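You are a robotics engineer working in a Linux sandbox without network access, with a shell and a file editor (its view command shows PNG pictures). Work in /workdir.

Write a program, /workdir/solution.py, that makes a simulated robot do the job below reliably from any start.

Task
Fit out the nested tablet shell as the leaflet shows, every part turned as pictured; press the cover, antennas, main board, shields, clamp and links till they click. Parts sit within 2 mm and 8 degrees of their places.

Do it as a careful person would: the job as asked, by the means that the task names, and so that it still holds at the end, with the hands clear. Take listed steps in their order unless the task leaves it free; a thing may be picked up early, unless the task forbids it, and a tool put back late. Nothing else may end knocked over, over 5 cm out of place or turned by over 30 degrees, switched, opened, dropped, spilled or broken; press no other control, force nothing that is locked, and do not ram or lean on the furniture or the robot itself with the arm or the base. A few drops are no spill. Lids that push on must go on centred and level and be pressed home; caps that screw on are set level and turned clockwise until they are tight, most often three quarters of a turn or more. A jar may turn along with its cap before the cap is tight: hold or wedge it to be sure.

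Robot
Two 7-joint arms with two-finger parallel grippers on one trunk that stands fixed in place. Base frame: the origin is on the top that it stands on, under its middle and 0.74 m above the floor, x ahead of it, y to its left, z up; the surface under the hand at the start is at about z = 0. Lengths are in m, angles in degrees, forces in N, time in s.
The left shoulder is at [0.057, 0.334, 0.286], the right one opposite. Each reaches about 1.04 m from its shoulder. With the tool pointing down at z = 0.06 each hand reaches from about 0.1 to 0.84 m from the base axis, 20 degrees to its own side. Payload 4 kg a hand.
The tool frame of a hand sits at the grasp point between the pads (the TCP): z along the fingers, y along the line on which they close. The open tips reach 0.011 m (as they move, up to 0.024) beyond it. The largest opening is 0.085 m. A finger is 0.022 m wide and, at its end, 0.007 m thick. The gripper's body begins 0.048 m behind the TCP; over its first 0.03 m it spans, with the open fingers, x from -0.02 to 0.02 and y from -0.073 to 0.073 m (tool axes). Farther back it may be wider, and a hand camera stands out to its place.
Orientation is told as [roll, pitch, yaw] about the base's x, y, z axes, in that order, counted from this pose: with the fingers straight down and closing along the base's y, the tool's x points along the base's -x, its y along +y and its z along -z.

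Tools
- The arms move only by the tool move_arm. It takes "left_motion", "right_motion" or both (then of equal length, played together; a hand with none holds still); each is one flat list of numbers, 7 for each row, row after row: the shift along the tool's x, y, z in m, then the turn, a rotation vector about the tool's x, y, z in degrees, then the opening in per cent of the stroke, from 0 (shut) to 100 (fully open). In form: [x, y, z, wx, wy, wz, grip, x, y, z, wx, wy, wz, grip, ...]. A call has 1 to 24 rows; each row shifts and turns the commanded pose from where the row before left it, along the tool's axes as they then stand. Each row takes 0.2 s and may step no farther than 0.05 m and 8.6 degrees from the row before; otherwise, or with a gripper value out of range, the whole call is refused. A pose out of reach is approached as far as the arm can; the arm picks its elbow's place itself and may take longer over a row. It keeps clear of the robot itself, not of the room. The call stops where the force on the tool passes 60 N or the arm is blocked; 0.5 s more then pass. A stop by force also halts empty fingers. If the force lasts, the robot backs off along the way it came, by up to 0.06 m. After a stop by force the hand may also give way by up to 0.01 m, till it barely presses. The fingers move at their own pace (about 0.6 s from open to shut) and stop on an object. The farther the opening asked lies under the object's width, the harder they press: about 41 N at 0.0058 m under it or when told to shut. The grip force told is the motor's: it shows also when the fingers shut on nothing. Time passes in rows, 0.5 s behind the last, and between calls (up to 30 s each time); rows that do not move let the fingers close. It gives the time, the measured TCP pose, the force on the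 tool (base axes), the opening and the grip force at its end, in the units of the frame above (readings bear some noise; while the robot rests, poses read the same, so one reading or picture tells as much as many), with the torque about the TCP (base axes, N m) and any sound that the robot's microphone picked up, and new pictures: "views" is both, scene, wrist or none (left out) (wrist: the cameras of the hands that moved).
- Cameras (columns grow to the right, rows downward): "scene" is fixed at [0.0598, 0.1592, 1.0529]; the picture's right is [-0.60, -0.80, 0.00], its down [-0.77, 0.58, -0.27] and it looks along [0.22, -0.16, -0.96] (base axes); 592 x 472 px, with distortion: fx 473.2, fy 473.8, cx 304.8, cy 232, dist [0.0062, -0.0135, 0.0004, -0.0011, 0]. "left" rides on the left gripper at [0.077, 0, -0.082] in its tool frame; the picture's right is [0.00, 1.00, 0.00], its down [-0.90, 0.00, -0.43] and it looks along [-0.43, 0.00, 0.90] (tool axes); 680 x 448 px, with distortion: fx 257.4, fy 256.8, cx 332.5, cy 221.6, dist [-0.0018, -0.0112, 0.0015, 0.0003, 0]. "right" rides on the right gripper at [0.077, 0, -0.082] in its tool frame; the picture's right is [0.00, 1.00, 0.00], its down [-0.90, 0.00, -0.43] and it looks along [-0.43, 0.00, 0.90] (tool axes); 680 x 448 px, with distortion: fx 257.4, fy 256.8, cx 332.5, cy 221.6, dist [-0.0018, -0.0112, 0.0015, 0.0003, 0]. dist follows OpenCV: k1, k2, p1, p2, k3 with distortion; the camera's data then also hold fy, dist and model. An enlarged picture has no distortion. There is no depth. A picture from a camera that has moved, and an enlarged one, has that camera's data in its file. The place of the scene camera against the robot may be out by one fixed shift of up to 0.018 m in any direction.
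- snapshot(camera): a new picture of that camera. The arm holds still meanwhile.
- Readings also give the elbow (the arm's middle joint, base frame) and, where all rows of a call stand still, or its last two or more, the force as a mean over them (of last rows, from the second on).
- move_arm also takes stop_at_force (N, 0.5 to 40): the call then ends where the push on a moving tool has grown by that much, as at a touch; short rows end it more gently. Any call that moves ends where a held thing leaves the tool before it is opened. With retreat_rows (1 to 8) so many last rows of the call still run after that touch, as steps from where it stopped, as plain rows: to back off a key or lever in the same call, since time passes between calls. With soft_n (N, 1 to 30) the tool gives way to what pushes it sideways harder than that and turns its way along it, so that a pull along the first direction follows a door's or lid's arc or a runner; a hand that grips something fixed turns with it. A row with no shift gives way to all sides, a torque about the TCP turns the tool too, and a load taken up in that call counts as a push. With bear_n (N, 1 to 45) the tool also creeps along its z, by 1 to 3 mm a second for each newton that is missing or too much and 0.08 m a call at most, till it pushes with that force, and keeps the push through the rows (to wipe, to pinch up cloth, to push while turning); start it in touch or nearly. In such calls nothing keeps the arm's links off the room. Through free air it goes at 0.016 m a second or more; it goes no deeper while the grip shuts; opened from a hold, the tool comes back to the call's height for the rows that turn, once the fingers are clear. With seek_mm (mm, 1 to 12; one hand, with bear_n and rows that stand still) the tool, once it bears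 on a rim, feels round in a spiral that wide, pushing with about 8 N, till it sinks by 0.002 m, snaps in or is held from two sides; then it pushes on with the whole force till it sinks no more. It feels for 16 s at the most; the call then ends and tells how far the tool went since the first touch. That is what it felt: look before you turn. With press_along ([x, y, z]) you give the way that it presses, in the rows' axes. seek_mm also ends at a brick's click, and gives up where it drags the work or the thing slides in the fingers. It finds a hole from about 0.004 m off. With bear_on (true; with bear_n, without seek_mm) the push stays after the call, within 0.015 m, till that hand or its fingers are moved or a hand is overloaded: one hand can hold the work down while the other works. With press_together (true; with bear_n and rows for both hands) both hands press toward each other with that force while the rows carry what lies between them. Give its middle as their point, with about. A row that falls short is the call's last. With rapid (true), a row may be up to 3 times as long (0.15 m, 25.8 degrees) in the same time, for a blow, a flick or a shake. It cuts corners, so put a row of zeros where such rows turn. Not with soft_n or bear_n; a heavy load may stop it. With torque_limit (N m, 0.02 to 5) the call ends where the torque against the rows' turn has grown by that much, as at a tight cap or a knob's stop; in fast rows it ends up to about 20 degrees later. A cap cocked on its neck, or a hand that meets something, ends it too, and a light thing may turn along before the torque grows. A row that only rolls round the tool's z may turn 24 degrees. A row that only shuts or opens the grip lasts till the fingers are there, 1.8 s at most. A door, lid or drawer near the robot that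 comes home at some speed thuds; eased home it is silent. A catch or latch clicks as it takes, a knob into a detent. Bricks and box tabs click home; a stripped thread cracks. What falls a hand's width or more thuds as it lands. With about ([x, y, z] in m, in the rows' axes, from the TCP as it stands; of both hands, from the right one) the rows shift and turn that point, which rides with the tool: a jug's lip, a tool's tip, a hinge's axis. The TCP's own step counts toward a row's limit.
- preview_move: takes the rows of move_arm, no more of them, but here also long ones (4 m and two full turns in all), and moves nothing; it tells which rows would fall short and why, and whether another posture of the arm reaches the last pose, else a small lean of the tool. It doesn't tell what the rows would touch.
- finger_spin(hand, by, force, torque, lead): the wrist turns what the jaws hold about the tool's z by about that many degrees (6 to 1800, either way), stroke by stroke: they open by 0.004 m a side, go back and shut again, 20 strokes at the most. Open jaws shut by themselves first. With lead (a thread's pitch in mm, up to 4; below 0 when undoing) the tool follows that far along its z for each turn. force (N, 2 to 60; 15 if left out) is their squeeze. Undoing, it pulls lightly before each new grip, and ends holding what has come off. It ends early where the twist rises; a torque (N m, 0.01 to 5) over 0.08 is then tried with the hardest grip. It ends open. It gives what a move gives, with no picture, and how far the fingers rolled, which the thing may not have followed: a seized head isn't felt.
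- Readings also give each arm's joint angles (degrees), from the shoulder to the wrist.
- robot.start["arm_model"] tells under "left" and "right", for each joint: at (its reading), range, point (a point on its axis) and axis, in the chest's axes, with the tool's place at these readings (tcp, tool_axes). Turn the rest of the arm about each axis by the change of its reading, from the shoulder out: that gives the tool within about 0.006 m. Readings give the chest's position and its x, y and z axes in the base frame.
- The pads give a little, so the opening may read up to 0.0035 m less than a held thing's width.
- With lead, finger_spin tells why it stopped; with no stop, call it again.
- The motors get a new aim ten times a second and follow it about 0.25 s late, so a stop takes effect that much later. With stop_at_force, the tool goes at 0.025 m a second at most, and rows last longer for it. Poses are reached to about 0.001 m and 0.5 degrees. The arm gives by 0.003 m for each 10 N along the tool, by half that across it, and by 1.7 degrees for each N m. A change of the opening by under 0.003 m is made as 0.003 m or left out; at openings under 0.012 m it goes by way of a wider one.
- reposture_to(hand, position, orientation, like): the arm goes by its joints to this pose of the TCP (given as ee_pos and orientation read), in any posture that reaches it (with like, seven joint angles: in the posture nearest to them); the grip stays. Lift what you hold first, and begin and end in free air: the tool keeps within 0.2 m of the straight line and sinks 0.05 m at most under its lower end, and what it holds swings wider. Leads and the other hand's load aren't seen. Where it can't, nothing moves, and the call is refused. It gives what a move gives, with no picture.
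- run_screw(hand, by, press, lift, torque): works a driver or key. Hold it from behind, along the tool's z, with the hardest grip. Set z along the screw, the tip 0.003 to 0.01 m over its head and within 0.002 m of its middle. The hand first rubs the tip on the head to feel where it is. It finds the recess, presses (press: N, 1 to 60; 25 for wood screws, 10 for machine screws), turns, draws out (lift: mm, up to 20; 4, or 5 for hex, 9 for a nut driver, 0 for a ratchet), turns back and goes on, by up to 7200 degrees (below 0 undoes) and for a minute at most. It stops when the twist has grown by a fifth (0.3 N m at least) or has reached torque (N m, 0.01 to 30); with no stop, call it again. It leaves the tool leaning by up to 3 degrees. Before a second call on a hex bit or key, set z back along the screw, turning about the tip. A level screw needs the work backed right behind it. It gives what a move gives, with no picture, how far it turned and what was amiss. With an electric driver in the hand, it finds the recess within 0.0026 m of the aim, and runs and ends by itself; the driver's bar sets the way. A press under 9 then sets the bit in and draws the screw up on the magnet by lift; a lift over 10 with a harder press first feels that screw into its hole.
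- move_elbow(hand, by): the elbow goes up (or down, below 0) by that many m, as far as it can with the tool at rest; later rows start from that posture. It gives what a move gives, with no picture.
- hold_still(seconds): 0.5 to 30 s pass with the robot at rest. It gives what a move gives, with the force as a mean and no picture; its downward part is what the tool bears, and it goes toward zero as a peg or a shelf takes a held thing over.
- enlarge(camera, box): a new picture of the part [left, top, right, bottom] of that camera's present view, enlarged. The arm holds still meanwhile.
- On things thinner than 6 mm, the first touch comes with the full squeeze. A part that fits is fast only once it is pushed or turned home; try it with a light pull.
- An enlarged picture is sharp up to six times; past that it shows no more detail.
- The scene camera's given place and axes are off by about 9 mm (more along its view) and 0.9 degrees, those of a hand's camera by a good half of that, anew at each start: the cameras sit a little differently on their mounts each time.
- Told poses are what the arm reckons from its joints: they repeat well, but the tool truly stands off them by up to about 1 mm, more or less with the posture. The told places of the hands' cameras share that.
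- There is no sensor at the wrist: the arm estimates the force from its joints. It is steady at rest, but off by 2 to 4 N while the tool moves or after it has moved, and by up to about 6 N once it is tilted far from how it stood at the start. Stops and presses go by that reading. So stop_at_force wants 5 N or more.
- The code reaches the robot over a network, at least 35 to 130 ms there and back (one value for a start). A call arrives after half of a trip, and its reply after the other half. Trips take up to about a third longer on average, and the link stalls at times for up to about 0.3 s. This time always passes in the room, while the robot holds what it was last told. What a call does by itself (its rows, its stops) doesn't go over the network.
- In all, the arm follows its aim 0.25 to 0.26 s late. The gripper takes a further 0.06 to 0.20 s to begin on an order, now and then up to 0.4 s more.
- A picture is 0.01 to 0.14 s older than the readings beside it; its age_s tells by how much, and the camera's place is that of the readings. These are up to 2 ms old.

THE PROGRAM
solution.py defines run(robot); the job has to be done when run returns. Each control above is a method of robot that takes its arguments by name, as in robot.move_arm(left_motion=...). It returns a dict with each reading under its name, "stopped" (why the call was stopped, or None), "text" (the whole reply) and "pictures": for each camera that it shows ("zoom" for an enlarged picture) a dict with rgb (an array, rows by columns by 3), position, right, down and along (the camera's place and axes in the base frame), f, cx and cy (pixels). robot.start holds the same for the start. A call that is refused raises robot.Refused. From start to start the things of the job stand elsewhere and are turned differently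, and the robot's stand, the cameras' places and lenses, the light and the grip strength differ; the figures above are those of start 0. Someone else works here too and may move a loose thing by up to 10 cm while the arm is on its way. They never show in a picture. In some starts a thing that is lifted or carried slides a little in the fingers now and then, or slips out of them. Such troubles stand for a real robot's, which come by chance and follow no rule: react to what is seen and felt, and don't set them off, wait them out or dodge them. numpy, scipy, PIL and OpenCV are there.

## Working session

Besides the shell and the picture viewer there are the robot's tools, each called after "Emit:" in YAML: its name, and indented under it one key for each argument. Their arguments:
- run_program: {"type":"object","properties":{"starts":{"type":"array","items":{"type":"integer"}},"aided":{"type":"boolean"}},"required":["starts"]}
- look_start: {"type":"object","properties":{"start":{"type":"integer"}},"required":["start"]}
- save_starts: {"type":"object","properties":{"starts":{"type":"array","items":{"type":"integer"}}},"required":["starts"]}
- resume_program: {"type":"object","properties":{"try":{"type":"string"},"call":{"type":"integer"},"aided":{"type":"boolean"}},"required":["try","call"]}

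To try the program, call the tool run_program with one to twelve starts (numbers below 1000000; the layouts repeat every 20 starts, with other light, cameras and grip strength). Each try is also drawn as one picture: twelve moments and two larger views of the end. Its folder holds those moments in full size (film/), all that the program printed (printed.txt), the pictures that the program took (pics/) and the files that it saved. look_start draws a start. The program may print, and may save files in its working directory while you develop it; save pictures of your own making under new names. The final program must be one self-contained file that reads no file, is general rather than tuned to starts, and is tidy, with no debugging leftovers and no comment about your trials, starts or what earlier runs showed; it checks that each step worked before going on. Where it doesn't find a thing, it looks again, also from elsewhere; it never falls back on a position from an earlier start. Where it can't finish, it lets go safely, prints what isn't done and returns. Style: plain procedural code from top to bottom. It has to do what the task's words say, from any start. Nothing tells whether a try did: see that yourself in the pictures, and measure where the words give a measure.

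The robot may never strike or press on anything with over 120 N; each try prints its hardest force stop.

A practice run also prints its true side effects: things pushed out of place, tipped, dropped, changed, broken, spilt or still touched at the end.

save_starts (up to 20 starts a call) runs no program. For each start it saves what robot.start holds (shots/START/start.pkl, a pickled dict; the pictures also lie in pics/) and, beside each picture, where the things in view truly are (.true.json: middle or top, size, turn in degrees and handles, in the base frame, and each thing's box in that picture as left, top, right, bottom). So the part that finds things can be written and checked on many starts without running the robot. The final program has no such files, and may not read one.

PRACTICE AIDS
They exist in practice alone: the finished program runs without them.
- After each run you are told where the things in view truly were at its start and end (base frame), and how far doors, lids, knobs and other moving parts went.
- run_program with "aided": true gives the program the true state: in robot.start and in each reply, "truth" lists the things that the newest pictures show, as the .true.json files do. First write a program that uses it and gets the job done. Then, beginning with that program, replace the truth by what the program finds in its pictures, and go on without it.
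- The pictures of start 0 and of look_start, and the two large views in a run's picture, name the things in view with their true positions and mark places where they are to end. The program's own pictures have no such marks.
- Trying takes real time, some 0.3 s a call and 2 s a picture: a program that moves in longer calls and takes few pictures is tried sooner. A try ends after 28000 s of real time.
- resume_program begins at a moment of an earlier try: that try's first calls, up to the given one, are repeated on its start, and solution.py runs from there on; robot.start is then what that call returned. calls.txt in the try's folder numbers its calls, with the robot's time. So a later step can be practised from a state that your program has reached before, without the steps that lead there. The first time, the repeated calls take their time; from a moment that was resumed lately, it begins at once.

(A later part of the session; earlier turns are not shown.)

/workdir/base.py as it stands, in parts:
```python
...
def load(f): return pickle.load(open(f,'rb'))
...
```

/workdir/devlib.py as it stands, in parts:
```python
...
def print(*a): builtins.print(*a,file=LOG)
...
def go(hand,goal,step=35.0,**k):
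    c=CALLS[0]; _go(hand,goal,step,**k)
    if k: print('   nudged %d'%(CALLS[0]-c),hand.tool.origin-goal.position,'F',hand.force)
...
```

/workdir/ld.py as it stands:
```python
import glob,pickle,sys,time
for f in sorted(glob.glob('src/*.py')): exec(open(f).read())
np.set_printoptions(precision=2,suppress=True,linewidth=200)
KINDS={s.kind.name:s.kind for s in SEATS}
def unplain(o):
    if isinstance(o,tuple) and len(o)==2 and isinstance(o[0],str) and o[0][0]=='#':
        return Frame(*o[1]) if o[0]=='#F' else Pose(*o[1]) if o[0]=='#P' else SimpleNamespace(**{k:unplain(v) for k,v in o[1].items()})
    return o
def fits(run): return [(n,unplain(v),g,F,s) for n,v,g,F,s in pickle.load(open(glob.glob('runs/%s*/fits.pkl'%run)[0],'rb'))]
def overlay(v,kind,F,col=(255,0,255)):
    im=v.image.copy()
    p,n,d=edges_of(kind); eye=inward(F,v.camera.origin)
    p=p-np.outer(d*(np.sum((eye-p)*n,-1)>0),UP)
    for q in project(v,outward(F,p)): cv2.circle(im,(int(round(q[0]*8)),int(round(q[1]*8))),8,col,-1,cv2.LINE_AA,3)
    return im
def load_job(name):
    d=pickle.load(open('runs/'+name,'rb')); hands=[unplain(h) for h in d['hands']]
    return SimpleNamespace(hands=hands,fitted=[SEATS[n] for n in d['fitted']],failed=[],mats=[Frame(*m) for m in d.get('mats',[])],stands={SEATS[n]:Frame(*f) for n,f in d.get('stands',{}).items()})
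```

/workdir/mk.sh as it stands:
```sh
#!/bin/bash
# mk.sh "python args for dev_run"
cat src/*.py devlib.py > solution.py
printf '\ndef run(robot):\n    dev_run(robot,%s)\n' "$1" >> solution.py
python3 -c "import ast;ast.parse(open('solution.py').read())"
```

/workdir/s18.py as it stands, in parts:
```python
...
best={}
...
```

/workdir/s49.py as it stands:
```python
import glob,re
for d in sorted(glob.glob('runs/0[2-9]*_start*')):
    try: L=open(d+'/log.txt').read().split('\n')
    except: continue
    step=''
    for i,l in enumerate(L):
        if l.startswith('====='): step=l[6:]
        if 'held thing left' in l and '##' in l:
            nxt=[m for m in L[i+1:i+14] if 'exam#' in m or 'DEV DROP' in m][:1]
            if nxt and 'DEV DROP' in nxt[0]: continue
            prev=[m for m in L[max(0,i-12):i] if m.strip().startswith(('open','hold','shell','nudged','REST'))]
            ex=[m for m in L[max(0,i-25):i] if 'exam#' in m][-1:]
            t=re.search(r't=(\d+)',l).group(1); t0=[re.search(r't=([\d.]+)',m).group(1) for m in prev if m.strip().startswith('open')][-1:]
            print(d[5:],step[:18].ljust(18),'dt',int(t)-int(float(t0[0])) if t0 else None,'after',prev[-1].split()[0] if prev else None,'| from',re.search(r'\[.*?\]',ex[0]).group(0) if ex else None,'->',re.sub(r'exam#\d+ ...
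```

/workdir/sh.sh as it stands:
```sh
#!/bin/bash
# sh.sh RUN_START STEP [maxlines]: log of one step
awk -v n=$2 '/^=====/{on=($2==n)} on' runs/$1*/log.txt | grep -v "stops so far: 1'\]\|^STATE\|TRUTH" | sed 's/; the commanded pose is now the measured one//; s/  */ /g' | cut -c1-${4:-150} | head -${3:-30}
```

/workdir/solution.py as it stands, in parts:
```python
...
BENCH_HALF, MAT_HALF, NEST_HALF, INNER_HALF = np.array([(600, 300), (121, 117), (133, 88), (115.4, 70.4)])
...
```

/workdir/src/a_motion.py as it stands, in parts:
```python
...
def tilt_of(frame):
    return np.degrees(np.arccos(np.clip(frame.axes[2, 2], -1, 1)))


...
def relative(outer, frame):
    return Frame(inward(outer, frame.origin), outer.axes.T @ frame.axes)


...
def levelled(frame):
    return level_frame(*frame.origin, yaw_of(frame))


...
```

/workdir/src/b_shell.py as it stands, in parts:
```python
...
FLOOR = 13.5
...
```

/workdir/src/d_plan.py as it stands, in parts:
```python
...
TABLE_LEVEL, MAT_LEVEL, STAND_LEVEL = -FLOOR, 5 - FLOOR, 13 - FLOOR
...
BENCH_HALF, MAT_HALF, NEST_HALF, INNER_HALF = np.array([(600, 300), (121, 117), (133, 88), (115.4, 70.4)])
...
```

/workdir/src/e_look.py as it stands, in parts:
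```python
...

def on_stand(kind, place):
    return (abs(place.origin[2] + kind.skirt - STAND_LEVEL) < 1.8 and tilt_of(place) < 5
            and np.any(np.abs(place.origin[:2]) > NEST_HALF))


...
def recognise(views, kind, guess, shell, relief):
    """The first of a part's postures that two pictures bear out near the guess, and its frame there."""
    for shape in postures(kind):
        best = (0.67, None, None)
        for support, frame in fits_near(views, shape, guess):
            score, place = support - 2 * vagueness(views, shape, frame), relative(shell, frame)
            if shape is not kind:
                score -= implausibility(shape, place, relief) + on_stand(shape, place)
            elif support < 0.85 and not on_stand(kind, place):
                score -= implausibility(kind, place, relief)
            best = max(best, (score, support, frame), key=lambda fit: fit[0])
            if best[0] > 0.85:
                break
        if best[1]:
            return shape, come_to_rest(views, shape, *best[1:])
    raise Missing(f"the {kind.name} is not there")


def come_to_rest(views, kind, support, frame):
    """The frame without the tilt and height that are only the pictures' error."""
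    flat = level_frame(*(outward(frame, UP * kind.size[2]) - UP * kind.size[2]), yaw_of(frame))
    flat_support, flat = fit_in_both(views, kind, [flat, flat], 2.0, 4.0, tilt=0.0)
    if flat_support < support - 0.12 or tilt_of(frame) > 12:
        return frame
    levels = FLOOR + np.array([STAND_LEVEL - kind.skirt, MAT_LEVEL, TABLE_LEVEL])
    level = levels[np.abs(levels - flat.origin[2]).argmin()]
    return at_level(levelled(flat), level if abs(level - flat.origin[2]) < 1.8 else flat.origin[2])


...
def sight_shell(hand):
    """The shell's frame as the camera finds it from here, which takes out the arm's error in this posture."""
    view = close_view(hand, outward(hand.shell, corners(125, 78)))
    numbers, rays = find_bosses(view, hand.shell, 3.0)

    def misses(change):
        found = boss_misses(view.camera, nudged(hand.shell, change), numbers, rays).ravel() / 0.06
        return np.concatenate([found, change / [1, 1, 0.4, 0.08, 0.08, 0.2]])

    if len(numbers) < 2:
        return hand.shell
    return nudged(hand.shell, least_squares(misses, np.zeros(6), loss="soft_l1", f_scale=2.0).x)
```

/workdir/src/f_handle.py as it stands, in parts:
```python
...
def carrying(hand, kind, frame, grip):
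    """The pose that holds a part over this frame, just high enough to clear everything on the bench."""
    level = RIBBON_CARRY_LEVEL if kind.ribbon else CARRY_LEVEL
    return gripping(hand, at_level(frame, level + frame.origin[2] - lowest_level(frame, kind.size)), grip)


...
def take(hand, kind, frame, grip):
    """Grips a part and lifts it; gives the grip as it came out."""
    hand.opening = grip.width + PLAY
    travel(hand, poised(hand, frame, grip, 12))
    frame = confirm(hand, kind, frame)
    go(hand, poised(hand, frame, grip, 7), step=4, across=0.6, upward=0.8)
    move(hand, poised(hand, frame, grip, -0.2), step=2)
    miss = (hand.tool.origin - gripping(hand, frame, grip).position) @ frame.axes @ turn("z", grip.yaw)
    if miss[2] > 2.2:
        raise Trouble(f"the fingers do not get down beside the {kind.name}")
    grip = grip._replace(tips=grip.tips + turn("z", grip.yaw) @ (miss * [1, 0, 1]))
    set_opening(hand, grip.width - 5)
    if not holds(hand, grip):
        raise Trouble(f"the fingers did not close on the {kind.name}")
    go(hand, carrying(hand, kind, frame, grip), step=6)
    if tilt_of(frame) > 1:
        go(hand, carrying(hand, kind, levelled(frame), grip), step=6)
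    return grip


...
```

```bash
cd /workdir && sed -i "s/t=re.search(r't=(\\\\d+)',l).group(1); t0=.*/t=(re.findall(r't=(\\\\d+)',l) or [0])[0]; t0=[x for m in prev if m.strip().startswith('open') for x in re.findall(r't=([\\\\d.]+)',m)][-1:]/" s49.py && python3 s49.py
```

```text
024_start2 12 large shield    dt None after open | from None -> None
024_start4 0 charging board   dt None after nudged | from None -> None
024_start8 0 charging board   dt None after open | from None -> None
027_start15                    dt None after open | from None -> None
027_start15                    dt None after None | from None -> None
028_start15                    dt None after open | from None -> None
031_start44 18 battery link    dt 1 after open | from [-381.7   52.4] ->     [-378.6   59.4] z 8.6 yaw -24 tilt 40.7 moved 3.8
031_start45 16 battery cell    dt 2 after open | from [254.  -19.9] ->     [254.6 -20.4] z 13.1 yaw -12 tilt 0.7 moved 0.8 | true [ 0
031_start50 13 small shield    dt None after nudged | from [-374.3   47.7] ->     [-376.2   47.1] z 3.4 yaw -172 tilt 3.1 moved 2.8 | true [
031_start50 13 small shield    dt 41 after nudged | from [-16.5  63.3] ->     [-20.   64.2] z 6.9 yaw 180 tilt 1.6 moved 6.3 | true [-21
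032_start61                    dt None after None | from [-349.1   80.7] -> None
032_start62                    dt None after None | from [-404.7  146.7] ->     [-338.1  134.5] z 11.0 yaw -100 tilt 0.8 moved 0.6 | true 
032_start64                    dt None after None | from [-359.   112.8] ->     [-292.7   96.3] z 10.7 yaw -104 tilt 0.9 moved 0.6 | true 
032_start64                    dt None after None | from [-292.7   96.3] -> None
032_start65                    dt None after None | from [-284.8   58.7] -> None
032_start66                    dt None after None | from [-381.1  102.8] ->     [-315.1   85.5] z 10.7 yaw -105 tilt 0.4 moved 0.8 | true 
033_start82 2 speaker          dt 2 after open | from [262.9 -85.3] ->     [261.2 -88.2] z 12.4 yaw -177 tilt 0.8 moved 0.2 | true [0
033_start82 10 antenna         dt 5 after open | from [-342.6   13.2] ->     [-228.4  -20.3] z 0.4 yaw -114 tilt 0.9 moved 0.2 | true [
033_start84 6 volume keys      dt 17 after shell | from [425.1   8.5] ->     [-16.9  62.2] z 20.8 yaw -1 tilt 8.3 moved 0.9 | true [ 0.
033_start84 17 battery link    dt 6 after open | from [-312.1   36.4] ->     [-41.2  32.5] z 16.9 yaw -2 tilt 1.3 moved 5.5
033_start92 11 main board      dt 4 after open | from [-240.3   38.4] ->     [-78.8   2.6] z 16.6 yaw 0 tilt 3.0 moved 0.3 | true [0.5 
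033_start92 11 main board      dt 11 after nudged | from [-75.9   2. ] ->     [-74.4  -1.8] z 16.5 yaw -0 tilt 0.8 moved 0.2 | true [ 1.
034_start101 10 antenna         dt 8 after open | from [-61.7  59.6] ->     [-67.6 -48. ] z 24.5 yaw 162 tilt 2.3 moved 1.0 | true [ 0
034_start101 13 small shield    dt 2 after open | from [-74.3 -10.7] ->     [-109.1  -21.3] z 22.3 yaw -164 tilt 31.1 moved 3.5 | true
034_start101 18 battery link    dt 1 after open | from [-92.8  46. ] ->     [-89.   45.9] z 19.1 yaw 90 tilt 0.7 moved 0.7 | true [ 0.
034_start103 10 antenna         dt 1 after open | from [-264.  -120.6] ->     [-262.4 -121.5] z 13.4 yaw 159 tilt 1.7 moved 0.2 | true [
034_start104 10 antenna         dt 12 after shell | from [-61.3  59.5] ->     [-61.  -58.8] z 23.8 yaw -180 tilt 2.3 moved 1.6 | true [ 
034_start104 13 small shield    dt 3 after open | from [-121.9  -64. ] ->     [-376.4   -7.4] z 12.8 yaw 162 tilt 0.9 moved 0.2 | true [
034_start104 18 battery link    dt None after nudged | from [107.1  61.7] ->     [110.4  53.2] z 6.5 yaw -93 tilt 5.9 moved 1.7 | true [-87
034_start117 6 volume keys      dt None after nudged | from [403.5 -88.2] ->     [404.9 -86.7] z 12.0 yaw 64 tilt 8.8 moved 0.6 | true [ 0.
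034_start119 10 antenna         dt 4 after open | from [-62.3  59.6] ->     [-61.4  33.4] z 23.9 yaw -139 tilt 2.0 moved 2.0 | true [ 
034_start119 10 antenna         dt 8 after shell | from [-61.4  33.4] ->     [-61.8 -57.9] z 26.2 yaw 178 tilt 11.7 moved 2.3 | true [ 
045_start123 18 battery link    dt 2 after open | from [-329.   -45.8] ->      [-330.  -47.] z 12.0 yaw -13 tilt 0.0 moved 0.2
045_start128 6 volume keys      dt 3 after REST | from [445.8 -76.9] ->     SIDE [381.  -96.7] z 4.1 yaw 178 tilt 4.7 moved 1.0
045_start128 15 battery cell    dt 4 after open | from [392.6 -31.8] ->      [332.  -22.6] z 12.0 yaw 25 tilt 19.3 moved 0.6
045_start134 15 battery cell    dt 4 after open | from [374.6  61.3] ->      [302.   46.1] z 16.8 yaw -3 tilt 4.5 moved 1.3
045_start137 6 volume keys      dt 5 after open | from [403.8 -89.7] ->      [267.7 -48.9] z 5.0 yaw -115 tilt 0.0 moved 8.6
045_start137 16 battery cell    dt 7 after open | from [408.2 -20.2] ->      [ 40.7 -28. ] z 17.5 yaw -2 tilt 3.3 moved 0.7
045_start137 18 battery link    dt 13 after nudged | from [-312.4   42.5] ->      [-37.4 -33.1] z 16.5 yaw -0 tilt 0.0 moved 0.6
046_start128 15 battery cell    dt 4 after open | from [392.4 -31.7] ->      [332.3 -18. ] z 13.0 yaw 13 tilt 0.0 moved 0.1
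048_start140 16 battery cell    dt 2 after open | from [249.7  46.6] ->      [250.3  47. ] z 13.0 yaw -15 tilt 0.0 moved 0.1 | true [-
048_start140 17 battery link    dt 5 after open | from [-408.6  -20.4] ->      [-259.    34.9] z 5.0 yaw 42 tilt 0.0 moved 1.0
048_start140 17 battery link    dt 11 after nudged | from [-259.    34.9] ->      [25.7 30.4] z 16.7 yaw -3 tilt 0.0 moved 6.7
048_start140 18 battery link    dt 3 after open | from [-39.9 -33.4] ->     DOWN [-53.7 -44.7] z 16.5 yaw 89 tilt 0.0 moved 0.5
048_start143 17 battery link    dt 8 after open | from [-401.8  -25.5] ->      [-39.1  32.7] z 15.7 yaw 7 tilt 0.0 moved 0.2
048_start150 16 battery cell    dt 3 after open | from [322.1 -13.7] ->      [320.7 -12.1] z 9.8 yaw 20 tilt 10.8 moved 1.4 | true [-0
048_start155 6 volume keys      dt 5 after open | from [165.7   2.3] ->     SIDE [63.2 30.1] z 13.0 yaw 107 tilt 0.8 moved 1.4 | true 
048_start155 18 battery link    dt 4 after open | from [-394.8   -6.3] ->      [-242.6  -18.6] z 5.0 yaw -5 tilt 0.0 moved 0.8
048_start157 2 speaker          dt 3 after open | from [244.6 -24. ] ->      [159.5  19.3] z 0.0 yaw 171 tilt 0.0 moved 0.4 | true [-0
048_start157 15 battery cell    dt 2 after open | from [17.7 31.4] ->      [17.8 30.7] z 16.7 yaw -0 tilt 3.7 moved 0.3 | true [ 0.4
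048_start157 17 battery link    dt None after nudged | from [-38.9  31.8] ->      [-40.4  35.6] z 17.1 yaw 6 tilt 12.2 moved 0.4
048_start157 18 battery link    dt 15 after nudged | from [ 61.2 -62.8] -> None
048_start157 18 battery link    dt 1 after open | from [-133.6 -149.9] ->     NONE [-206.5 -215.4] z -9.4 yaw 83 tilt 24.6 moved 23.5 | 
048_start157 18 battery link    dt 2 after open | from [-11.6  52.1] ->      [-10.4  55.9] z 14.9 yaw -103 tilt 20.3 moved 1.9 | true 
048_start157 18 battery link    dt 2 after open | from [-94.6  58. ] ->      [-93.4  58.2] z 15.2 yaw 99 tilt 11.6 moved 1.3 | true [-
051_start163 8 rear camera      dt 4 after open | from [-294.4 -167.5] ->      [-212.2  -62.1] z 5.0 yaw 102 tilt 0.0 moved 0.1
051_start163 16 battery cell    dt 3 after REST | from [252.3  12.8] ->      [166.8  18.9] z 8.0 yaw -8 tilt 3.6 moved 0.2
051_start163 17 battery link    dt 3 after open | from [-397.8  -24.2] ->      [-329.2  -46.5] z 12.0 yaw -14 tilt 0.0 moved 0.2
051_start167 15 battery cell    dt 5 after open | from [395.8  21.1] ->      [149.7  24.5] z 12.8 yaw -13 tilt 15.3 moved 2.8
051_start167 16 battery cell    dt 4 after open | from [278.4  61.5] ->      [208.   33.8] z 8.8 yaw -6 tilt 11.8 moved 2.7
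051_start167 18 battery link    dt 4 after open | from [-428.    32.5] ->      [-333.4   16.7] z 5.0 yaw 4 tilt 0.0 moved 0.3
051_start167 18 battery link    dt 3 after open | from [-333.4   16.7] ->      [-327.5   15.6] z 5.0 yaw 2 tilt 0.0 moved 0.3
051_start177 9 antenna          dt 2 after open | from [-229.6  -13. ] ->      [-229.1   -9.9] z 13.0 yaw -177 tilt 0.0 moved 0.1
051_start179 2 speaker          dt 7 after open | from [ 277.  -110.3] ->      [88.4 50.8] z 15.6 yaw 171 tilt 0.0 moved 0.2
051_start179 15 battery cell    dt 6 after open | from [414.1 -17.4] ->      [46.1 31.2] z 16.7 yaw -0 tilt 4.2 moved 0.5
```

```bash
cd /workdir && python3 - <<'E'
import re
def sub(f,a,b):
    s=open(f).read(); assert s.count(a)==1,(f,a,s.count(a)); open(f,'w').write(s.replace(a,b))
sub('src/f_handle.py','''    if tilt_of(frame) > 1:
        go(hand, carrying(hand, kind, levelled(frame), grip), step=6)
''','')
sub('src/e_look.py','''def on_stand(kind, place):
    return (abs(place.origin[2] + kind.skirt - STAND_LEVEL) < 1.8 and tilt_of(place) < 5
            and np.any(np.abs(place.origin[:2]) > NEST_HALF))
''','''def in_nest(place):
    return np.all(np.abs(place.origin[:2]) < NEST_HALF)


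def on_stand(kind, place):
    return abs(place.origin[2] + kind.skirt - STAND_LEVEL) < 1.8 and tilt_of(place) < 5 and not in_nest(place)
''')
sub('src/e_look.py','come_to_rest(views, shape, *best[1:])','come_to_rest(views, shape, shell, *best[1:])')
sub('src/e_look.py','def come_to_rest(views, kind, support, frame):','def come_to_rest(views, kind, shell, support, frame):')
sub('src/e_look.py','''    levels = FLOOR + np.array([STAND_LEVEL - kind.skirt, MAT_LEVEL, TABLE_LEVEL])
''','''    levels = FLOOR + np.array([-0.3] if in_nest(relative(shell, flat)) else [STAND_LEVEL - kind.skirt, MAT_LEVEL, TABLE_LEVEL])
''')
sub('src/e_look.py','    if len(numbers) < 2:\n        return hand.shell','    if not len(numbers):\n        return hand.shell')
E
grep -n "come_to_rest" *.py src/*.py exp/*.py | head; cat lg2.sh; grep -h "carry" runs/051_start16[1-6]/log.txt | awk '{print}' | grep -v CANNOT | head -0; for s in 161 162 164; do ./sh.sh 051_start$s 17 20 | grep carry;  ./sh.sh 051_start$s 15 20 | grep carry; done
```

```text
solution.py:1397:            return shape, come_to_rest(views, shape, *best[1:])
solution.py:1401:def come_to_rest(views, kind, support, frame):
src/e_look.py:205:            return shape, come_to_rest(views, shape, shell, *best[1:])
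src/e_look.py:209:def come_to_rest(views, kind, shell, support, frame):
#!/bin/bash
python3 lg.py "$@" | sed 's/ [0-9]*:[lr]\(-\?[0-9]\+\)\?\b//g; s/DEV DROP at /D/g; s/GAVE UP could not be fitted/GAVEUP/g; s/what looks like is something else/else/g; s/do not get down beside /notdown/g; s/did not close on /noclose/g; s/the \(left\|right\) hand did not get through (something holds it back)/heldback/g; s/the \(left\|right\) hand did not get through (stopped in[^>]*/stopped/g; s/\.\]/]/g; s/\. / /g; s/held thing left the tool/SLIP/g' | tr -s ' \n' | grep -v '^ *$' | grep -v '^ *[0-9]*: [lr][-0-9]* <D0.[0-9]*> [lr][-0-9]* ok *$' | cut -c1-${W:-230}
 carry left grip 180 10 [ 4. -0. 0.83] drop 0.0 d 265
 carry left grip 180 0 [0. 0. 0.3] drop 0.0 d 671
 carry left grip 0 0 [0. 0. 0.6] drop 0.7 d 345
 carry right grip 180 0 [0. 0. 0.3] drop 0.0 d 263
 carry left grip 0 0 [0. 0. 0.6] drop 0.7 d 323
 carry right grip 0 0 [0. 0. 0.3] drop 0.0 d 293
```

```bash
cd /workdir && python3 - <<'E'
def sub(f,a,b):
    s=open(f).read(); assert s.count(a)==1,(f,a,s.count(a)); open(f,'w').write(s.replace(a,b))
sub('src/e_look.py','''def in_nest(place):
    return np.all(np.abs(place.origin[:2]) < NEST_HALF)
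''','''def within(place, half):
    return np.all(np.abs(place.origin[:2]) < half)
''')
sub('src/e_look.py','and not in_nest(place)','and not within(place, NEST_HALF)')
sub('src/e_look.py','''    levels = FLOOR + np.array([-0.3] if in_nest(relative(shell, flat)) else [STAND_LEVEL - kind.skirt, MAT_LEVEL, TABLE_LEVEL])
''','''    in_shell = within(relative(shell, flat), INNER_HALF)
    levels = FLOOR + np.array([0.0] if in_shell else [STAND_LEVEL - kind.skirt, MAT_LEVEL, TABLE_LEVEL])
''')
E
./mk.sh "None,19,tries=14,go_on=True,only=(11,12,13,14,15,16,17,18),often=(15,16,17,18),drop=0.3,skip=(11,),flip=(13,)" && python3 -m pyflakes solution.py 2>/dev/null | head
```

```text
(no output)
```

Emit:
run_program:
  starts: [183,188,181,190,184,197]
  aided: true

```text
start 183: the program ran to its end; ended at 2275 s after 1674 calls; force stops 0; side effects: none; picture: runs/052_start183/film.png
truly, at the start (base frame, m): kitted charging board middle [0.343, -0.611, 0.015], turned 84.0 degrees; vibration motor middle [0.169, -0.465, 0.016], turned -96.0 degrees; headphone jack middle [0.162, -0.529, 0.016], turned 176.0 degrees; volume key block middle [0.201, -0.611, 0.016], turned -10.0 degrees; rear camera middle [0.103, 0.074, 0.016], turned -102.0 degrees; front camera middle [0.129, 0.154, 0.016], turned -116.0 degrees; battery cell middle [0.283, -0.472, 0.015], turned -94.0 degrees; speaker box middle [0.217, -0.44, 0.016], turned -93.0 degrees; battery cell middle [0.268, -0.595, 0.015], turned -98.0 degrees; speaker box middle [0.214, -0.5, 0.016], turned -4.0 degrees; port cover middle [0.204, -0.557, 0.015], turned -99.0 degrees; ribbon clamp middle [0.186, 0.175, 0.016], turned -112.0 degrees; main board middle [0.23, 0.022, 0.015], turned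 -106.0 degrees; large shield middle [0.282, 0.085, 0.012], turned -18.0 degrees; small shield middle [0.303, 0.15, 0.012], turned -111.0 degrees; antenna middle [0.146, 0.046, 0.016], turned -105.0 degrees
truly, at the end (base frame, m): kitted charging board middle [0.343, -0.611, 0.015], turned 84.0 degrees; vibration motor middle [0.169, -0.465, 0.016], turned -96.0 degrees; headphone jack middle [0.161, -0.529, 0.016], turned 176.0 degrees; volume key block middle [0.201, -0.611, 0.016], turned -10.0 degrees; rear camera middle [0.103, 0.074, 0.016], turned -102.0 degrees; front camera middle [0.129, 0.154, 0.016], turned -116.0 degrees; battery cell middle [0.239, -0.239, 0.016], turned -90.0 degrees; speaker box middle [0.217, -0.44, 0.016], turned -93.0 degrees; battery cell middle [0.301, -0.239, 0.016], turned -90.0 degrees; speaker box middle [0.214, -0.5, 0.016], turned -4.0 degrees; port cover middle [0.204, -0.557, 0.015], turned -99.0 degrees; ribbon clamp middle [0.27, -0.183, 0.017], turned -90.0 degrees; main board middle [0.27, -0.147, 0.017], turned -90.0 degrees; large shield middle [0.294, -0.144, 0.019], turned -90.0 degrees; small shield middle [0.248, -0.144, 0.019], turned -89.0 degrees; antenna middle [0.146, 0.046, 0.016], turned -105.0 degrees

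start 188: the program ran to its end; ended at 730 s after 641 calls; force stops 0; side effects: none; picture: runs/052_start188/film.png
truly, at the start (base frame, m): kitted charging board middle [0.307, -0.58, 0.015], turned 121.0 degrees; vibration motor middle [0.08, -0.568, 0.016], turned -59.0 degrees; headphone jack middle [0.112, -0.623, 0.016], turned -147.0 degrees; volume key block middle [0.193, -0.665, 0.016], turned 27.0 degrees; rear camera middle [0.176, -0.015, 0.016], turned -69.0 degrees; front camera middle [0.155, 0.066, 0.016], turned -83.0 degrees; battery cell middle [0.175, -0.505, 0.015], turned -57.0 degrees; speaker box middle [0.104, -0.519, 0.016], turned -56.0 degrees; battery cell middle [0.238, -0.612, 0.015], turned -61.0 degrees; speaker box middle [0.136, -0.569, 0.016], turned 33.0 degrees; port cover middle [0.163, -0.62, 0.015], turned -62.0 degrees; ribbon clamp middle [0.192, 0.115, 0.016], turned -79.0 degrees; main board middle [0.311, 0.009, 0.015], turned -73.0 degrees; large shield middle [0.321, 0.091, 0.012], turned 15.0 degrees; small shield middle [0.304, 0.156, 0.012], turned -78.0 degrees; antenna middle [0.228, -0.016, 0.016], turned -72.0 degrees
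truly, at the end (base frame, m): kitted charging board middle [0.307, -0.58, 0.015], turned 121.0 degrees; headphone jack middle [0.112, -0.623, 0.016], turned -147.0 degrees; volume key block middle [0.193, -0.665, 0.016], turned 27.0 degrees; rear camera middle [0.176, -0.015, 0.016], turned -69.0 degrees; front camera middle [0.155, 0.066, 0.016], turned -83.0 degrees; battery cell middle [0.239, -0.239, 0.016], turned -90.0 degrees; speaker box middle [0.104, -0.519, 0.016], turned -56.0 degrees; battery cell middle [0.301, -0.238, 0.016], turned -90.0 degrees; speaker box middle [0.136, -0.569, 0.016], turned 33.0 degrees; port cover middle [0.163, -0.62, 0.015], turned -62.0 degrees; ribbon clamp middle [0.27, -0.183, 0.017], turned -90.0 degrees; main board middle [0.27, -0.147, 0.017], turned -90.0 degrees; large shield middle [0.294, -0.144, 0.019], turned 90.0 degrees; small shield middle [0.296, 0.11, 0.007], turned -69.0 degrees; antenna middle [0.228, -0.016, 0.016], turned -72.0 degrees; battery link middle [0.237, -0.182, 0.019], turned -90.0 degrees

start 181: the program ran to its end; ended at 1282 s after 843 calls; force stops 0; side effects: none; picture: runs/052_start181/film.png
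truly, at the start (base frame, m): kitted charging board middle [0.366, -0.322, 0.015], turned 72.0 degrees; vibration motor middle [0.226, -0.143, 0.016], turned -108.0 degrees; headphone jack middle [0.206, -0.203, 0.016], turned 164.0 degrees; volume key block middle [0.227, -0.292, 0.016], turned -22.0 degrees; rear camera middle [0.193, 0.344, 0.016], turned -77.0 degrees; front camera middle [0.182, 0.427, 0.016], turned -91.0 degrees; battery cell middle [0.336, -0.174, 0.015], turned -106.0 degrees; speaker box middle [0.279, -0.128, 0.016], turned -105.0 degrees; battery cell middle [0.296, -0.291, 0.015], turned -110.0 degrees; speaker box middle [0.263, -0.186, 0.016], turned -16.0 degrees; port cover middle [0.241, -0.24, 0.015], turned -111.0 degrees; ribbon clamp middle [0.225, 0.471, 0.016], turned -87.0 degrees; main board middle [0.33, 0.351, 0.015], turned -81.0 degrees; large shield middle [0.35, 0.43, 0.012], turned 7.0 degrees; small shield middle [0.342, 0.497, 0.012], turned -86.0 degrees; antenna middle [0.244, 0.336, 0.016], turned -80.0 degrees
truly, at the end (base frame, m): kitted charging board middle [0.366, -0.322, 0.015], turned 72.0 degrees; vibration motor middle [0.226, -0.143, 0.016], turned -108.0 degrees; headphone jack middle [0.206, -0.203, 0.016], turned 164.0 degrees; volume key block middle [0.227, -0.292, 0.016], turned -22.0 degrees; rear camera middle [0.193, 0.344, 0.016], turned -77.0 degrees; front camera middle [0.182, 0.427, 0.016], turned -91.0 degrees; battery cell middle [0.239, 0.061, 0.016], turned -90.0 degrees; speaker box middle [0.279, -0.128, 0.016], turned -105.0 degrees; battery cell middle [0.301, 0.061, 0.016], turned -90.0 degrees; speaker box middle [0.263, -0.186, 0.016], turned -16.0 degrees; port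 cover middle [0.241, -0.24, 0.015], turned -111.0 degrees; ribbon clamp middle [0.27, 0.117, 0.017], turned 90.0 degrees; main board middle [0.27, 0.153, 0.017], turned -90.0 degrees; large shield middle [0.294, 0.156, 0.019], turned 90.0 degrees; small shield middle [0.333, 0.41, 0.007], turned 169.0 degrees; antenna middle [0.244, 0.336, 0.016], turned -80.0 degrees

start 190: the program ran to its end; ended at 2638 s after 2068 calls; force stops 0; side effects: none; picture: runs/052_start190/film.png
truly, at the start (base frame, m): kitted charging board middle [0.364, -0.115, 0.015], turned 116.0 degrees; headphone jack middle [0.166, -0.141, 0.016], turned -152.0 degrees; volume key block middle [0.243, -0.19, 0.016], turned 22.0 degrees; rear camera middle [0.227, 0.442, 0.016], turned -74.0 degrees; front camera middle [0.211, 0.524, 0.016], turned -88.0 degrees; battery cell middle [0.239, -0.029, 0.015], turned -62.0 degrees; speaker box middle [0.167, -0.035, 0.016], turned -61.0 degrees; battery cell middle [0.292, -0.141, 0.015], turned -66.0 degrees; speaker box middle [0.195, -0.088, 0.016], turned 28.0 degrees; port cover middle [0.217, -0.142, 0.015], turned -67.0 degrees; ribbon clamp middle [0.252, 0.57, 0.016], turned -84.0 degrees; main board middle [0.363, 0.457, 0.015], turned -78.0 degrees; large shield middle [0.379, 0.537, 0.012], turned 10.0 degrees; small shield middle [0.367, 0.604, 0.012], turned -83.0 degrees; antenna middle [0.278, 0.437, 0.016], turned -77.0 degrees; battery link middle [0.316, 0.53, 0.014], turned -76.0 degrees
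truly, at the end (base frame, m): kitted charging board middle [0.364, -0.115, 0.015], turned 116.0 degrees; vibration motor middle [0.139, -0.083, 0.016], turned -64.0 degrees; headphone jack middle [0.166, -0.141, 0.016], turned -152.0 degrees; volume key block middle [0.243, -0.19, 0.016], turned 22.0 degrees; rear camera middle [0.227, 0.442, 0.016], turned -74.0 degrees; front camera middle [0.211, 0.524, 0.016], turned -88.0 degrees; battery cell middle [0.351, 0.211, 0.021], turned -90.0 degrees; speaker box middle [0.167, -0.035, 0.016], turned -61.0 degrees; battery cell middle [0.289, 0.211, 0.016], turned -90.0 degrees; speaker box middle [0.195, -0.088, 0.016], turned 28.0 degrees; port cover middle [0.217, -0.142, 0.015], turned -67.0 degrees; ribbon clamp middle [0.32, 0.267, 0.017], turned -90.0 degrees; main board middle [0.32, 0.303, 0.017], turned -90.0 degrees; large shield middle [0.344, 0.306, 0.019], turned 90.0 degrees; small shield middle [0.343, 0.209, 0.015], turned -45.0 degrees; antenna middle [0.278, 0.437, 0.016], turned -77.0 degrees

start 184: the program ran to its end; ended at 906 s after 728 calls; force stops 0; side effects: none; picture: runs/052_start184/film.png
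truly, at the start (base frame, m): kitted charging board middle [0.421, -0.283, 0.015], turned 89.0 degrees; vibration motor middle [0.235, -0.153, 0.016], turned -91.0 degrees; headphone jack middle [0.233, -0.217, 0.016], turned -179.0 degrees; volume key block middle [0.279, -0.295, 0.016], turned -5.0 degrees; rear camera middle [0.188, 0.399, 0.016], turned -98.0 degrees; front camera middle [0.208, 0.481, 0.016], turned -112.0 degrees; battery cell middle [0.349, -0.15, 0.015], turned -89.0 degrees; speaker box middle [0.281, -0.123, 0.016], turned -88.0 degrees; battery cell middle [0.345, -0.274, 0.015], turned -93.0 degrees; speaker box middle [0.282, -0.183, 0.016], turned 1.0 degrees; port cover middle [0.277, -0.241, 0.015], turned -94.0 degrees; ribbon clamp middle [0.264, 0.506, 0.016], turned -108.0 degrees; main board middle [0.318, 0.356, 0.015], turned -102.0 degrees; large shield middle [0.366, 0.423, 0.012], turned -14.0 degrees; small shield middle [0.382, 0.489, 0.012], turned -107.0 degrees; antenna middle [0.233, 0.373, 0.016], turned -101.0 degrees
truly, at the end (base frame, m): kitted charging board middle [0.421, -0.283, 0.015], turned 89.0 degrees; vibration motor middle [0.235, -0.153, 0.016], turned -91.0 degrees; headphone jack middle [0.233, -0.217, 0.016], turned -179.0 degrees; volume key block middle [0.279, -0.295, 0.016], turned -5.0 degrees; rear camera middle [0.188, 0.399, 0.016], turned -98.0 degrees; front camera middle [0.208, 0.481, 0.016], turned -112.0 degrees; battery cell middle [0.239, 0.111, 0.016], turned -90.0 degrees; speaker box middle [0.281, -0.123, 0.016], turned -88.0 degrees; battery cell middle [0.3, 0.111, 0.016], turned -90.0 degrees; speaker box middle [0.282, -0.183, 0.016], turned 1.0 degrees; port cover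 middle [0.277, -0.241, 0.015], turned -94.0 degrees; ribbon clamp middle [0.27, 0.167, 0.017], turned -90.0 degrees; main board middle [0.27, 0.203, 0.017], turned -90.0 degrees; large shield middle [0.294, 0.206, 0.019], turned -90.0 degrees; small shield middle [0.27, 0.204, 0.021], turned -56.0 degrees; antenna middle [0.233, 0.373, 0.016], turned -101.0 degrees

start 197: the program ran to its end; ended at 1661 s after 1253 calls; force stops 0; side effects: none; picture: runs/052_start197/film.png
truly, at the start (base frame, m): kitted charging board middle [0.367, -0.314, 0.015], turned 68.0 degrees; vibration motor middle [0.242, -0.124, 0.016], turned -112.0 degrees; headphone jack middle [0.216, -0.183, 0.016], turned 160.0 degrees; volume key block middle [0.23, -0.273, 0.016], turned -26.0 degrees; rear camera middle [0.257, 0.375, 0.016], turned -85.0 degrees; front camera middle [0.259, 0.459, 0.016], turned -99.0 degrees; battery cell middle [0.349, -0.164, 0.015], turned -110.0 degrees; speaker box middle [0.296, -0.114, 0.016], turned -109.0 degrees; battery cell middle [0.3, -0.278, 0.015], turned -114.0 degrees; speaker box middle [0.275, -0.17, 0.016], turned -20.0 degrees; port cover middle [0.249, -0.223, 0.015], turned -115.0 degrees; ribbon clamp middle [0.308, 0.496, 0.016], turned -95.0 degrees; main board middle [0.394, 0.362, 0.015], turned -89.0 degrees; large shield middle [0.425, 0.437, 0.012], turned -1.0 degrees; small shield middle [0.427, 0.505, 0.012], turned -94.0 degrees; antenna middle [0.307, 0.36, 0.016], turned -88.0 degrees
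truly, at the end (base frame, m): kitted charging board middle [0.367, -0.314, 0.015], turned 68.0 degrees; vibration motor middle [0.242, -0.124, 0.016], turned -112.0 degrees; headphone jack middle [0.216, -0.183, 0.016], turned 160.0 degrees; volume key block middle [0.23, -0.273, 0.016], turned -26.0 degrees; rear camera middle [0.257, 0.375, 0.016], turned -85.0 degrees; front camera middle [0.259, 0.459, 0.016], turned -99.0 degrees; battery cell middle [0.351, 0.111, 0.016], turned -90.0 degrees; speaker box middle [0.296, -0.114, 0.016], turned -109.0 degrees; battery cell middle [0.289, 0.112, 0.016], turned -90.0 degrees; speaker box middle [0.275, -0.17, 0.016], turned -20.0 degrees; port cover middle [0.249, -0.223, 0.015], turned -115.0 degrees; ribbon clamp middle [0.32, 0.167, 0.017], turned -90.0 degrees; main board middle [0.32, 0.203, 0.017], turned -90.0 degrees; large shield middle [0.344, 0.206, 0.019], turned 90.0 degrees; small shield middle [0.298, 0.206, 0.019], turned -89.0 degrees; antenna middle [0.307, 0.36, 0.016], turned -88.0 degrees
```

```bash
cd /workdir; W=420 ./lg2.sh 052
```

```text
## 052_start181 cannot 0 elbow 7 
 13: l <REST [ 19 -31 0] -45> <GAVE UP D0.15>
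 16: l <D0.80> l ok <RECHECK 15> ok
 17: l <D0.72> r ok <RECHECK 16> ok
 18: l <D0.21> <notthere>*3 <that battery link is the one that is fitted already> <notthere>*2 <GAVEUP> <END real 1789s>
## 052_start183 cannot 28 elbow 19 
 13: l <REST [ 19 -31 0] 30> <TURN> r66.0 <PREFLIPPED> <TURN> r66.0 l <REST [ 19 -31 0] 30> <TURN> r66.0 l <REST [ 19 -31 0] 30> <TURN> r66.0 l <REST [ 19 -31 0] 30> <TURN> r66.0 l <REST [ 19 -31 0] 30> <TURN> r66.0 l <REST [ 19 -31 0] 30> <TURN> r66.0 l <REST [ 19 -31 0] 30> <TURN> r66.0 l <REST [ 19 -31 0] 30> <TURN> r66.0 l <REST [ 19 -31 0] 30> <TURN> r66.0 l <REST [ 19 -31 0] 30> <TU
 16: r <REST [19 31 4] 0> <D0.14> r <REST [19 31 4] 0> l ok <RECHECK 15> ok
 17: r <D0.81> r10 ok <RECHECK 16> ok
 18: l <D0.21> l-10 <REST [ 19 -31 4] 30> <SLID 110 -1.5 sup0 0.47 sup 0.57 gap 11.9> <TURN> r66.0 l ok <END real 2370s>
## 052_start184 cannot 1 elbow 4 
 13: l <REST [ 19 -31 0] -45> <GAVE UP D0.75>
 16: r <D0.47> r ok <RECHECK 15> ok
 17: l <D0.08> l ok <RECHECK 16> ok
 18: l <REST [19 31 4] 0> <D0.78> r <noclose> r <REST [19 31 4] 0> r ok <END real 1239s>
## 052_start188 cannot 2 elbow 2 
 13: l <REST [ 19 -31 0] 30> <GAVE UP D0.10>
 16: r-10 <REST [19 31 4] 0> <D0.84> l ok <RECHECK 15> ok
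 17: l <D0.85> l ok <RECHECK 16> ok
 18: l <D0.02> l ok <END real 1062s>
## 052_start190 cannot 15 elbow 7 
 13: l <REST [ 19 -31 0] -45> <TURN> l66.0 <PREFLIPPED> <TURN> l66.0 l <REST [19 31 0] 135> r <REST [ 19 -31 0] -45> <TURN> l66.0 l <REST [19 31 0] 135> r <REST [ 19 -31 0] -45> <TURN> l66.0 r <REST [ 19 -31 0] -45> <TURN> l66.0 r <REST [ 19 -31 0] -45> <TURN> l66.0 l <REST [19 31 0] 135> r <REST [ 19 -31 0] -45> <TURN> l66.0 l <REST [19 31 0] 135> r <REST [ 19 -31 0] -45> <TURN> l66.0
 15: l <D0.93> l <NOT HOME> <DRAG [-1 -0] 0> <NOT HOME> <DRAG [-1 -1] 0> <NOT HOME> l <NOT HOME> <DRAG [-1 0] 0> <NOT HOME> <DRAG [-1 0] 0> <NOT HOME> l <GAVEUP>
 16: l <D0.16> l ok <RECHECK 15> <NOT HOME> <DRAG [ 0 -0] -0> <NOT HOME> <DRAG [-1 0] -0> <NOT HOME> l <NOT HOME> <DRAG [-1 0] 0> <NOT HOME> <DRAG [-0 0] -0> <NOT HOME> l <NOT HOME> <DRAG [-1 -0] 0> <GAVEUP>
 18: l-10 <D0.08> <that battery link is the one that is fitted already> <GAVEUP> <END real 3063s>
## 052_start197 cannot 0 elbow 6 
 12: l-10 <REST [19 31 0] 90> l ok
 13: l <REST [ 19 -31 0] -45> <TURN> l66.0 <PREFLIPPED> <TURN> l66.0 l <REST [ 19 -31 0] -45> <TURN> l66.0 r <REST [19 31 0] 135> l <REST [ 19 -31 0] -45> <TURN> l66.0 r <REST [19 31 0] 135> l <REST [ 19 -31 0] -45> <TURN> l66.0 l <REST [ 19 -31 0] -45> <TURN> l66.0 r <REST [19 31 0] 135> l <REST [ 19 -31 0] -45> <TURN> l66.0 l ok
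 16: l <D0.03> r ok <RECHECK 15> ok
 17: l <D0.67> l ok <RECHECK 16> ok
 18: l <D0.87> l <SLID 91 1.5 sup0 0.45 sup 0.57 gap 11.9> ok <END real 1891s>
```

```bash
cd /workdir && ./sh.sh 052_start181 18 70 | cut -c1-220; ./sh.sh 052_start190 18 70 | cut -c1-220
```

```text
===== 18 battery link
 exam#35 l sup 1.00/1 [-417.6 8.4] z 12.0 yaw 2 tilt 0.0 moved 0.3
 carry left grip 180 0 [0. 0. 0.6] drop 0.7 d 285
 conf#36 sup 1.00 [ 0.12 -0.08]
 nudged 1 [0.19 0.07 0.1 ] F [ 2.1 1.2 -0.5]
 push [-0.11 0.07 0.2 ] F [ 2.3 1.6 -1.1]
 open 7.0 gap 12.0 sq 31.1 F [ 2.2 1.6 -1.1] t=734.0
 turned by -1
DEV DROP at 0.21; trying again
 over#11 left at -295 19 z 114
 elbow reposture_to left [10.5, 16.1, 48.7, 59.7, -12.9, 109.1, 33.0] -> [-19.4, 14.0, 1.8, 58.3, -0.5, 107.8, 21.1] t=764 
 exam#37 l sup 0.59/130 NONE [-341.8 7.8] z 0.1 yaw 100 tilt 1.5 moved 1.2
the battery link is not there; looking elsewhere
 over#12 left at -365 -51 z 133
 over#13 right at -225 -51 z 133
 over#14 right at -225 89 z 133
 over#15 left at -365 89 z 133
 exam#38 l sup 0.57/120 NONE [-342.5 7.6] z -0.5 yaw 100 tilt 1.5 moved 2.6
the battery link is not there; looking elsewhere
 over#16 left at -400 -110 z 230
 over#17 left at -400 80 z 190
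 over#18 right at -200 -110 z 213
 over#19 right at -200 80 z 190
 over#20 right at 0 -110 z 190
 over#21 right at 0 80 z 190
 over#22 left at 200 -110 z 190
 over#23 left at 200 80 z 190
 over#24 left at 400 -110 z 190
 over#25 left at 400 80 z 190
 exam#39 l sup 0.37/89 NONE [372.1 -42.2] z 14.5 yaw -112 tilt 3.0 moved 1.5
the battery link is not there; looking elsewhere
 over#26 left at -340 -170 z 249
 over#27 left at -340 20 z 190
 elbow reposture_to left [-44.6, 17.8, -39.0, 56.6, 11.4, 109.2, 10.7] -> [-20.9, 14.3, -0.9, 57.7, 0.5, 108.2, 20.4] t=998 
 over#28 right at -140 -170 z 190
 over#29 right at -140 20 z 190
 over#30 right at 60 -170 z 190
 over#31 right at 60 20 z 190
 over#32 left at 260 -170 z 190
 over#33 left at 260 20 z 190
 over#34 left at 460 -170 z 230
 over#35 left at 460 20 z 190
 exam#40 l sup 0.98/2 [-37.6 33.2] z 17.1 yaw 0 tilt 0.0 moved 9.5
that battery link is the one that is fitted already; looking elsewhere
 over#36 left at -460 -50 z 190
 over#37 left at -460 140 z 190
 over#38 right at -260 -50 z 190
 over#39 left at -260 140 z 190
 over#40 right at -60 -50 z 190
 over#41 right at -60 140 z 190
 over#42 right at 140 -50 z 190
 over#43 right at 140 140 z 190
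 over#44 left at 340 -50 z 190
 over#45 left at 340 140 z 190
 exam#41 l sup 0.92/160 NONE [-37.8 33. ] z 16.7 yaw 90 tilt 10.3 moved 10.8
the battery link is not there; looking elsewhere
 exam#42 l sup 0.63/123 NONE [-342.1 6.9] z 1.7 yaw 98 tilt 50.9 moved 3.0
the battery link is not there; looking elsewhere
 GAVE UP the battery link could not be fitted
All parts are fitted.
END real 1789s
===== 18 battery link
 exam#128 l sup 1.00/1 [-370.9 -16. ] z 12.0 yaw 5 tilt 0.0 moved 0.3
 carry left grip 180 -10 [-2. 0. 0.81] drop 0.0 d 329
 conf#129 sup 0.89 [ 0.36 -0.03]
 nudged 1 [-0.3 0.5 -0.35] F [0. 1.6 1.8]
 push [ 0.3 0.2 -0.25] F [-0.2 0.2 1.6]
 open 7.0 gap 12.0 sq 18.1 F [-0.1 0.3 1.8] t=2278.7
 turned by -1
DEV DROP at 0.08; trying again
 over#10 left at -298 -19 z 114
 over#11 left at -368 -89 z 133
 over#12 left at -228 -89 z 133
 over#13 left at -228 51 z 133
 over#14 left at -368 51 z 133
 over#15 left at -400 -110 z 190
 over#16 left at -400 80 z 190
 over#17 left at -200 -110 z 230
 over#18 left at -200 80 z 190
 over#19 right at 0 -110 z 190
 over#20 right at 0 80 z 190
 over#21 right at 200 -110 z 190
 over#22 right at 200 80 z 190
 over#23 left at 400 -110 z 190
 over#24 left at 400 80 z 190
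 over#25 left at -340 -170 z 190
 over#26 left at -340 20 z 190
 over#27 right at -140 -170 z 190
 over#28 right at -140 20 z 190
 over#29 right at 60 -170 z 190
 over#30 right at 60 20 z 190
 over#31 right at 260 -170 z 190
 over#32 right at 260 20 z 190
 over#33 left at 460 -170 z 190
 over#34 left at 460 20 z 190
 over#35 left at -460 -50 z 190
 over#36 left at -460 140 z 190
 over#37 left at -260 -50 z 190
 over#38 left at -260 140 z 190
 over#39 right at -60 -50 z 190
 over#40 left at -60 140 z 190
 over#41 left at 140 -50 z 190
 over#42 left at 140 140 z 190
 over#43 left at 340 -50 z 190
 over#44 left at 340 140 z 190
 exam#130 l sup 0.99/2 [-37.7 33.7] z 16.9 yaw -0 tilt 0.0 moved 8.4
that battery link is the one that is fitted already; looking elsewhere
 GAVE UP the battery link could not be fitted
All parts are fitted.
 elbow reposture_to left [-38.4, 17.2, -28.1, 56.0, 8.1, 108.6, 13.7] -> [-20.6, 15.1, 0.0, 56.7, 0.2, 108.3, 20.6] t=2635 
END real 3063s
```

```bash
cd /workdir && python3 - <<'E'
exec(open('ld.py').read())
ims=[]
for f in ('052_start181/over11','052_start190/over10'):
    d=pickle.load(open('runs/%s.pkl'%f,'rb'))
    im=unplain(d['pics'][0][1]).image; print(im.shape,[t for t in d['truth'] if 'link' in t['name']])
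    ims.append(cv2.resize(im,(900,int(900*im.shape[0]/im.shape[1])))[:600])
top=np.hstack([np.pad(i,((0,600-i.shape[0]),(0,0),(0,0))) for i in ims])[...,::-1]
b=cv2.imread('runs/052_start181/rec037.jpg'); b=cv2.resize(b,(1800,int(1800*b.shape[0]/b.shape[1])))
cv2.imwrite('v/t.png',np.vstack([top,b]))
E
```

```text
(449, 680, 3) []
(449, 680, 3) []
```

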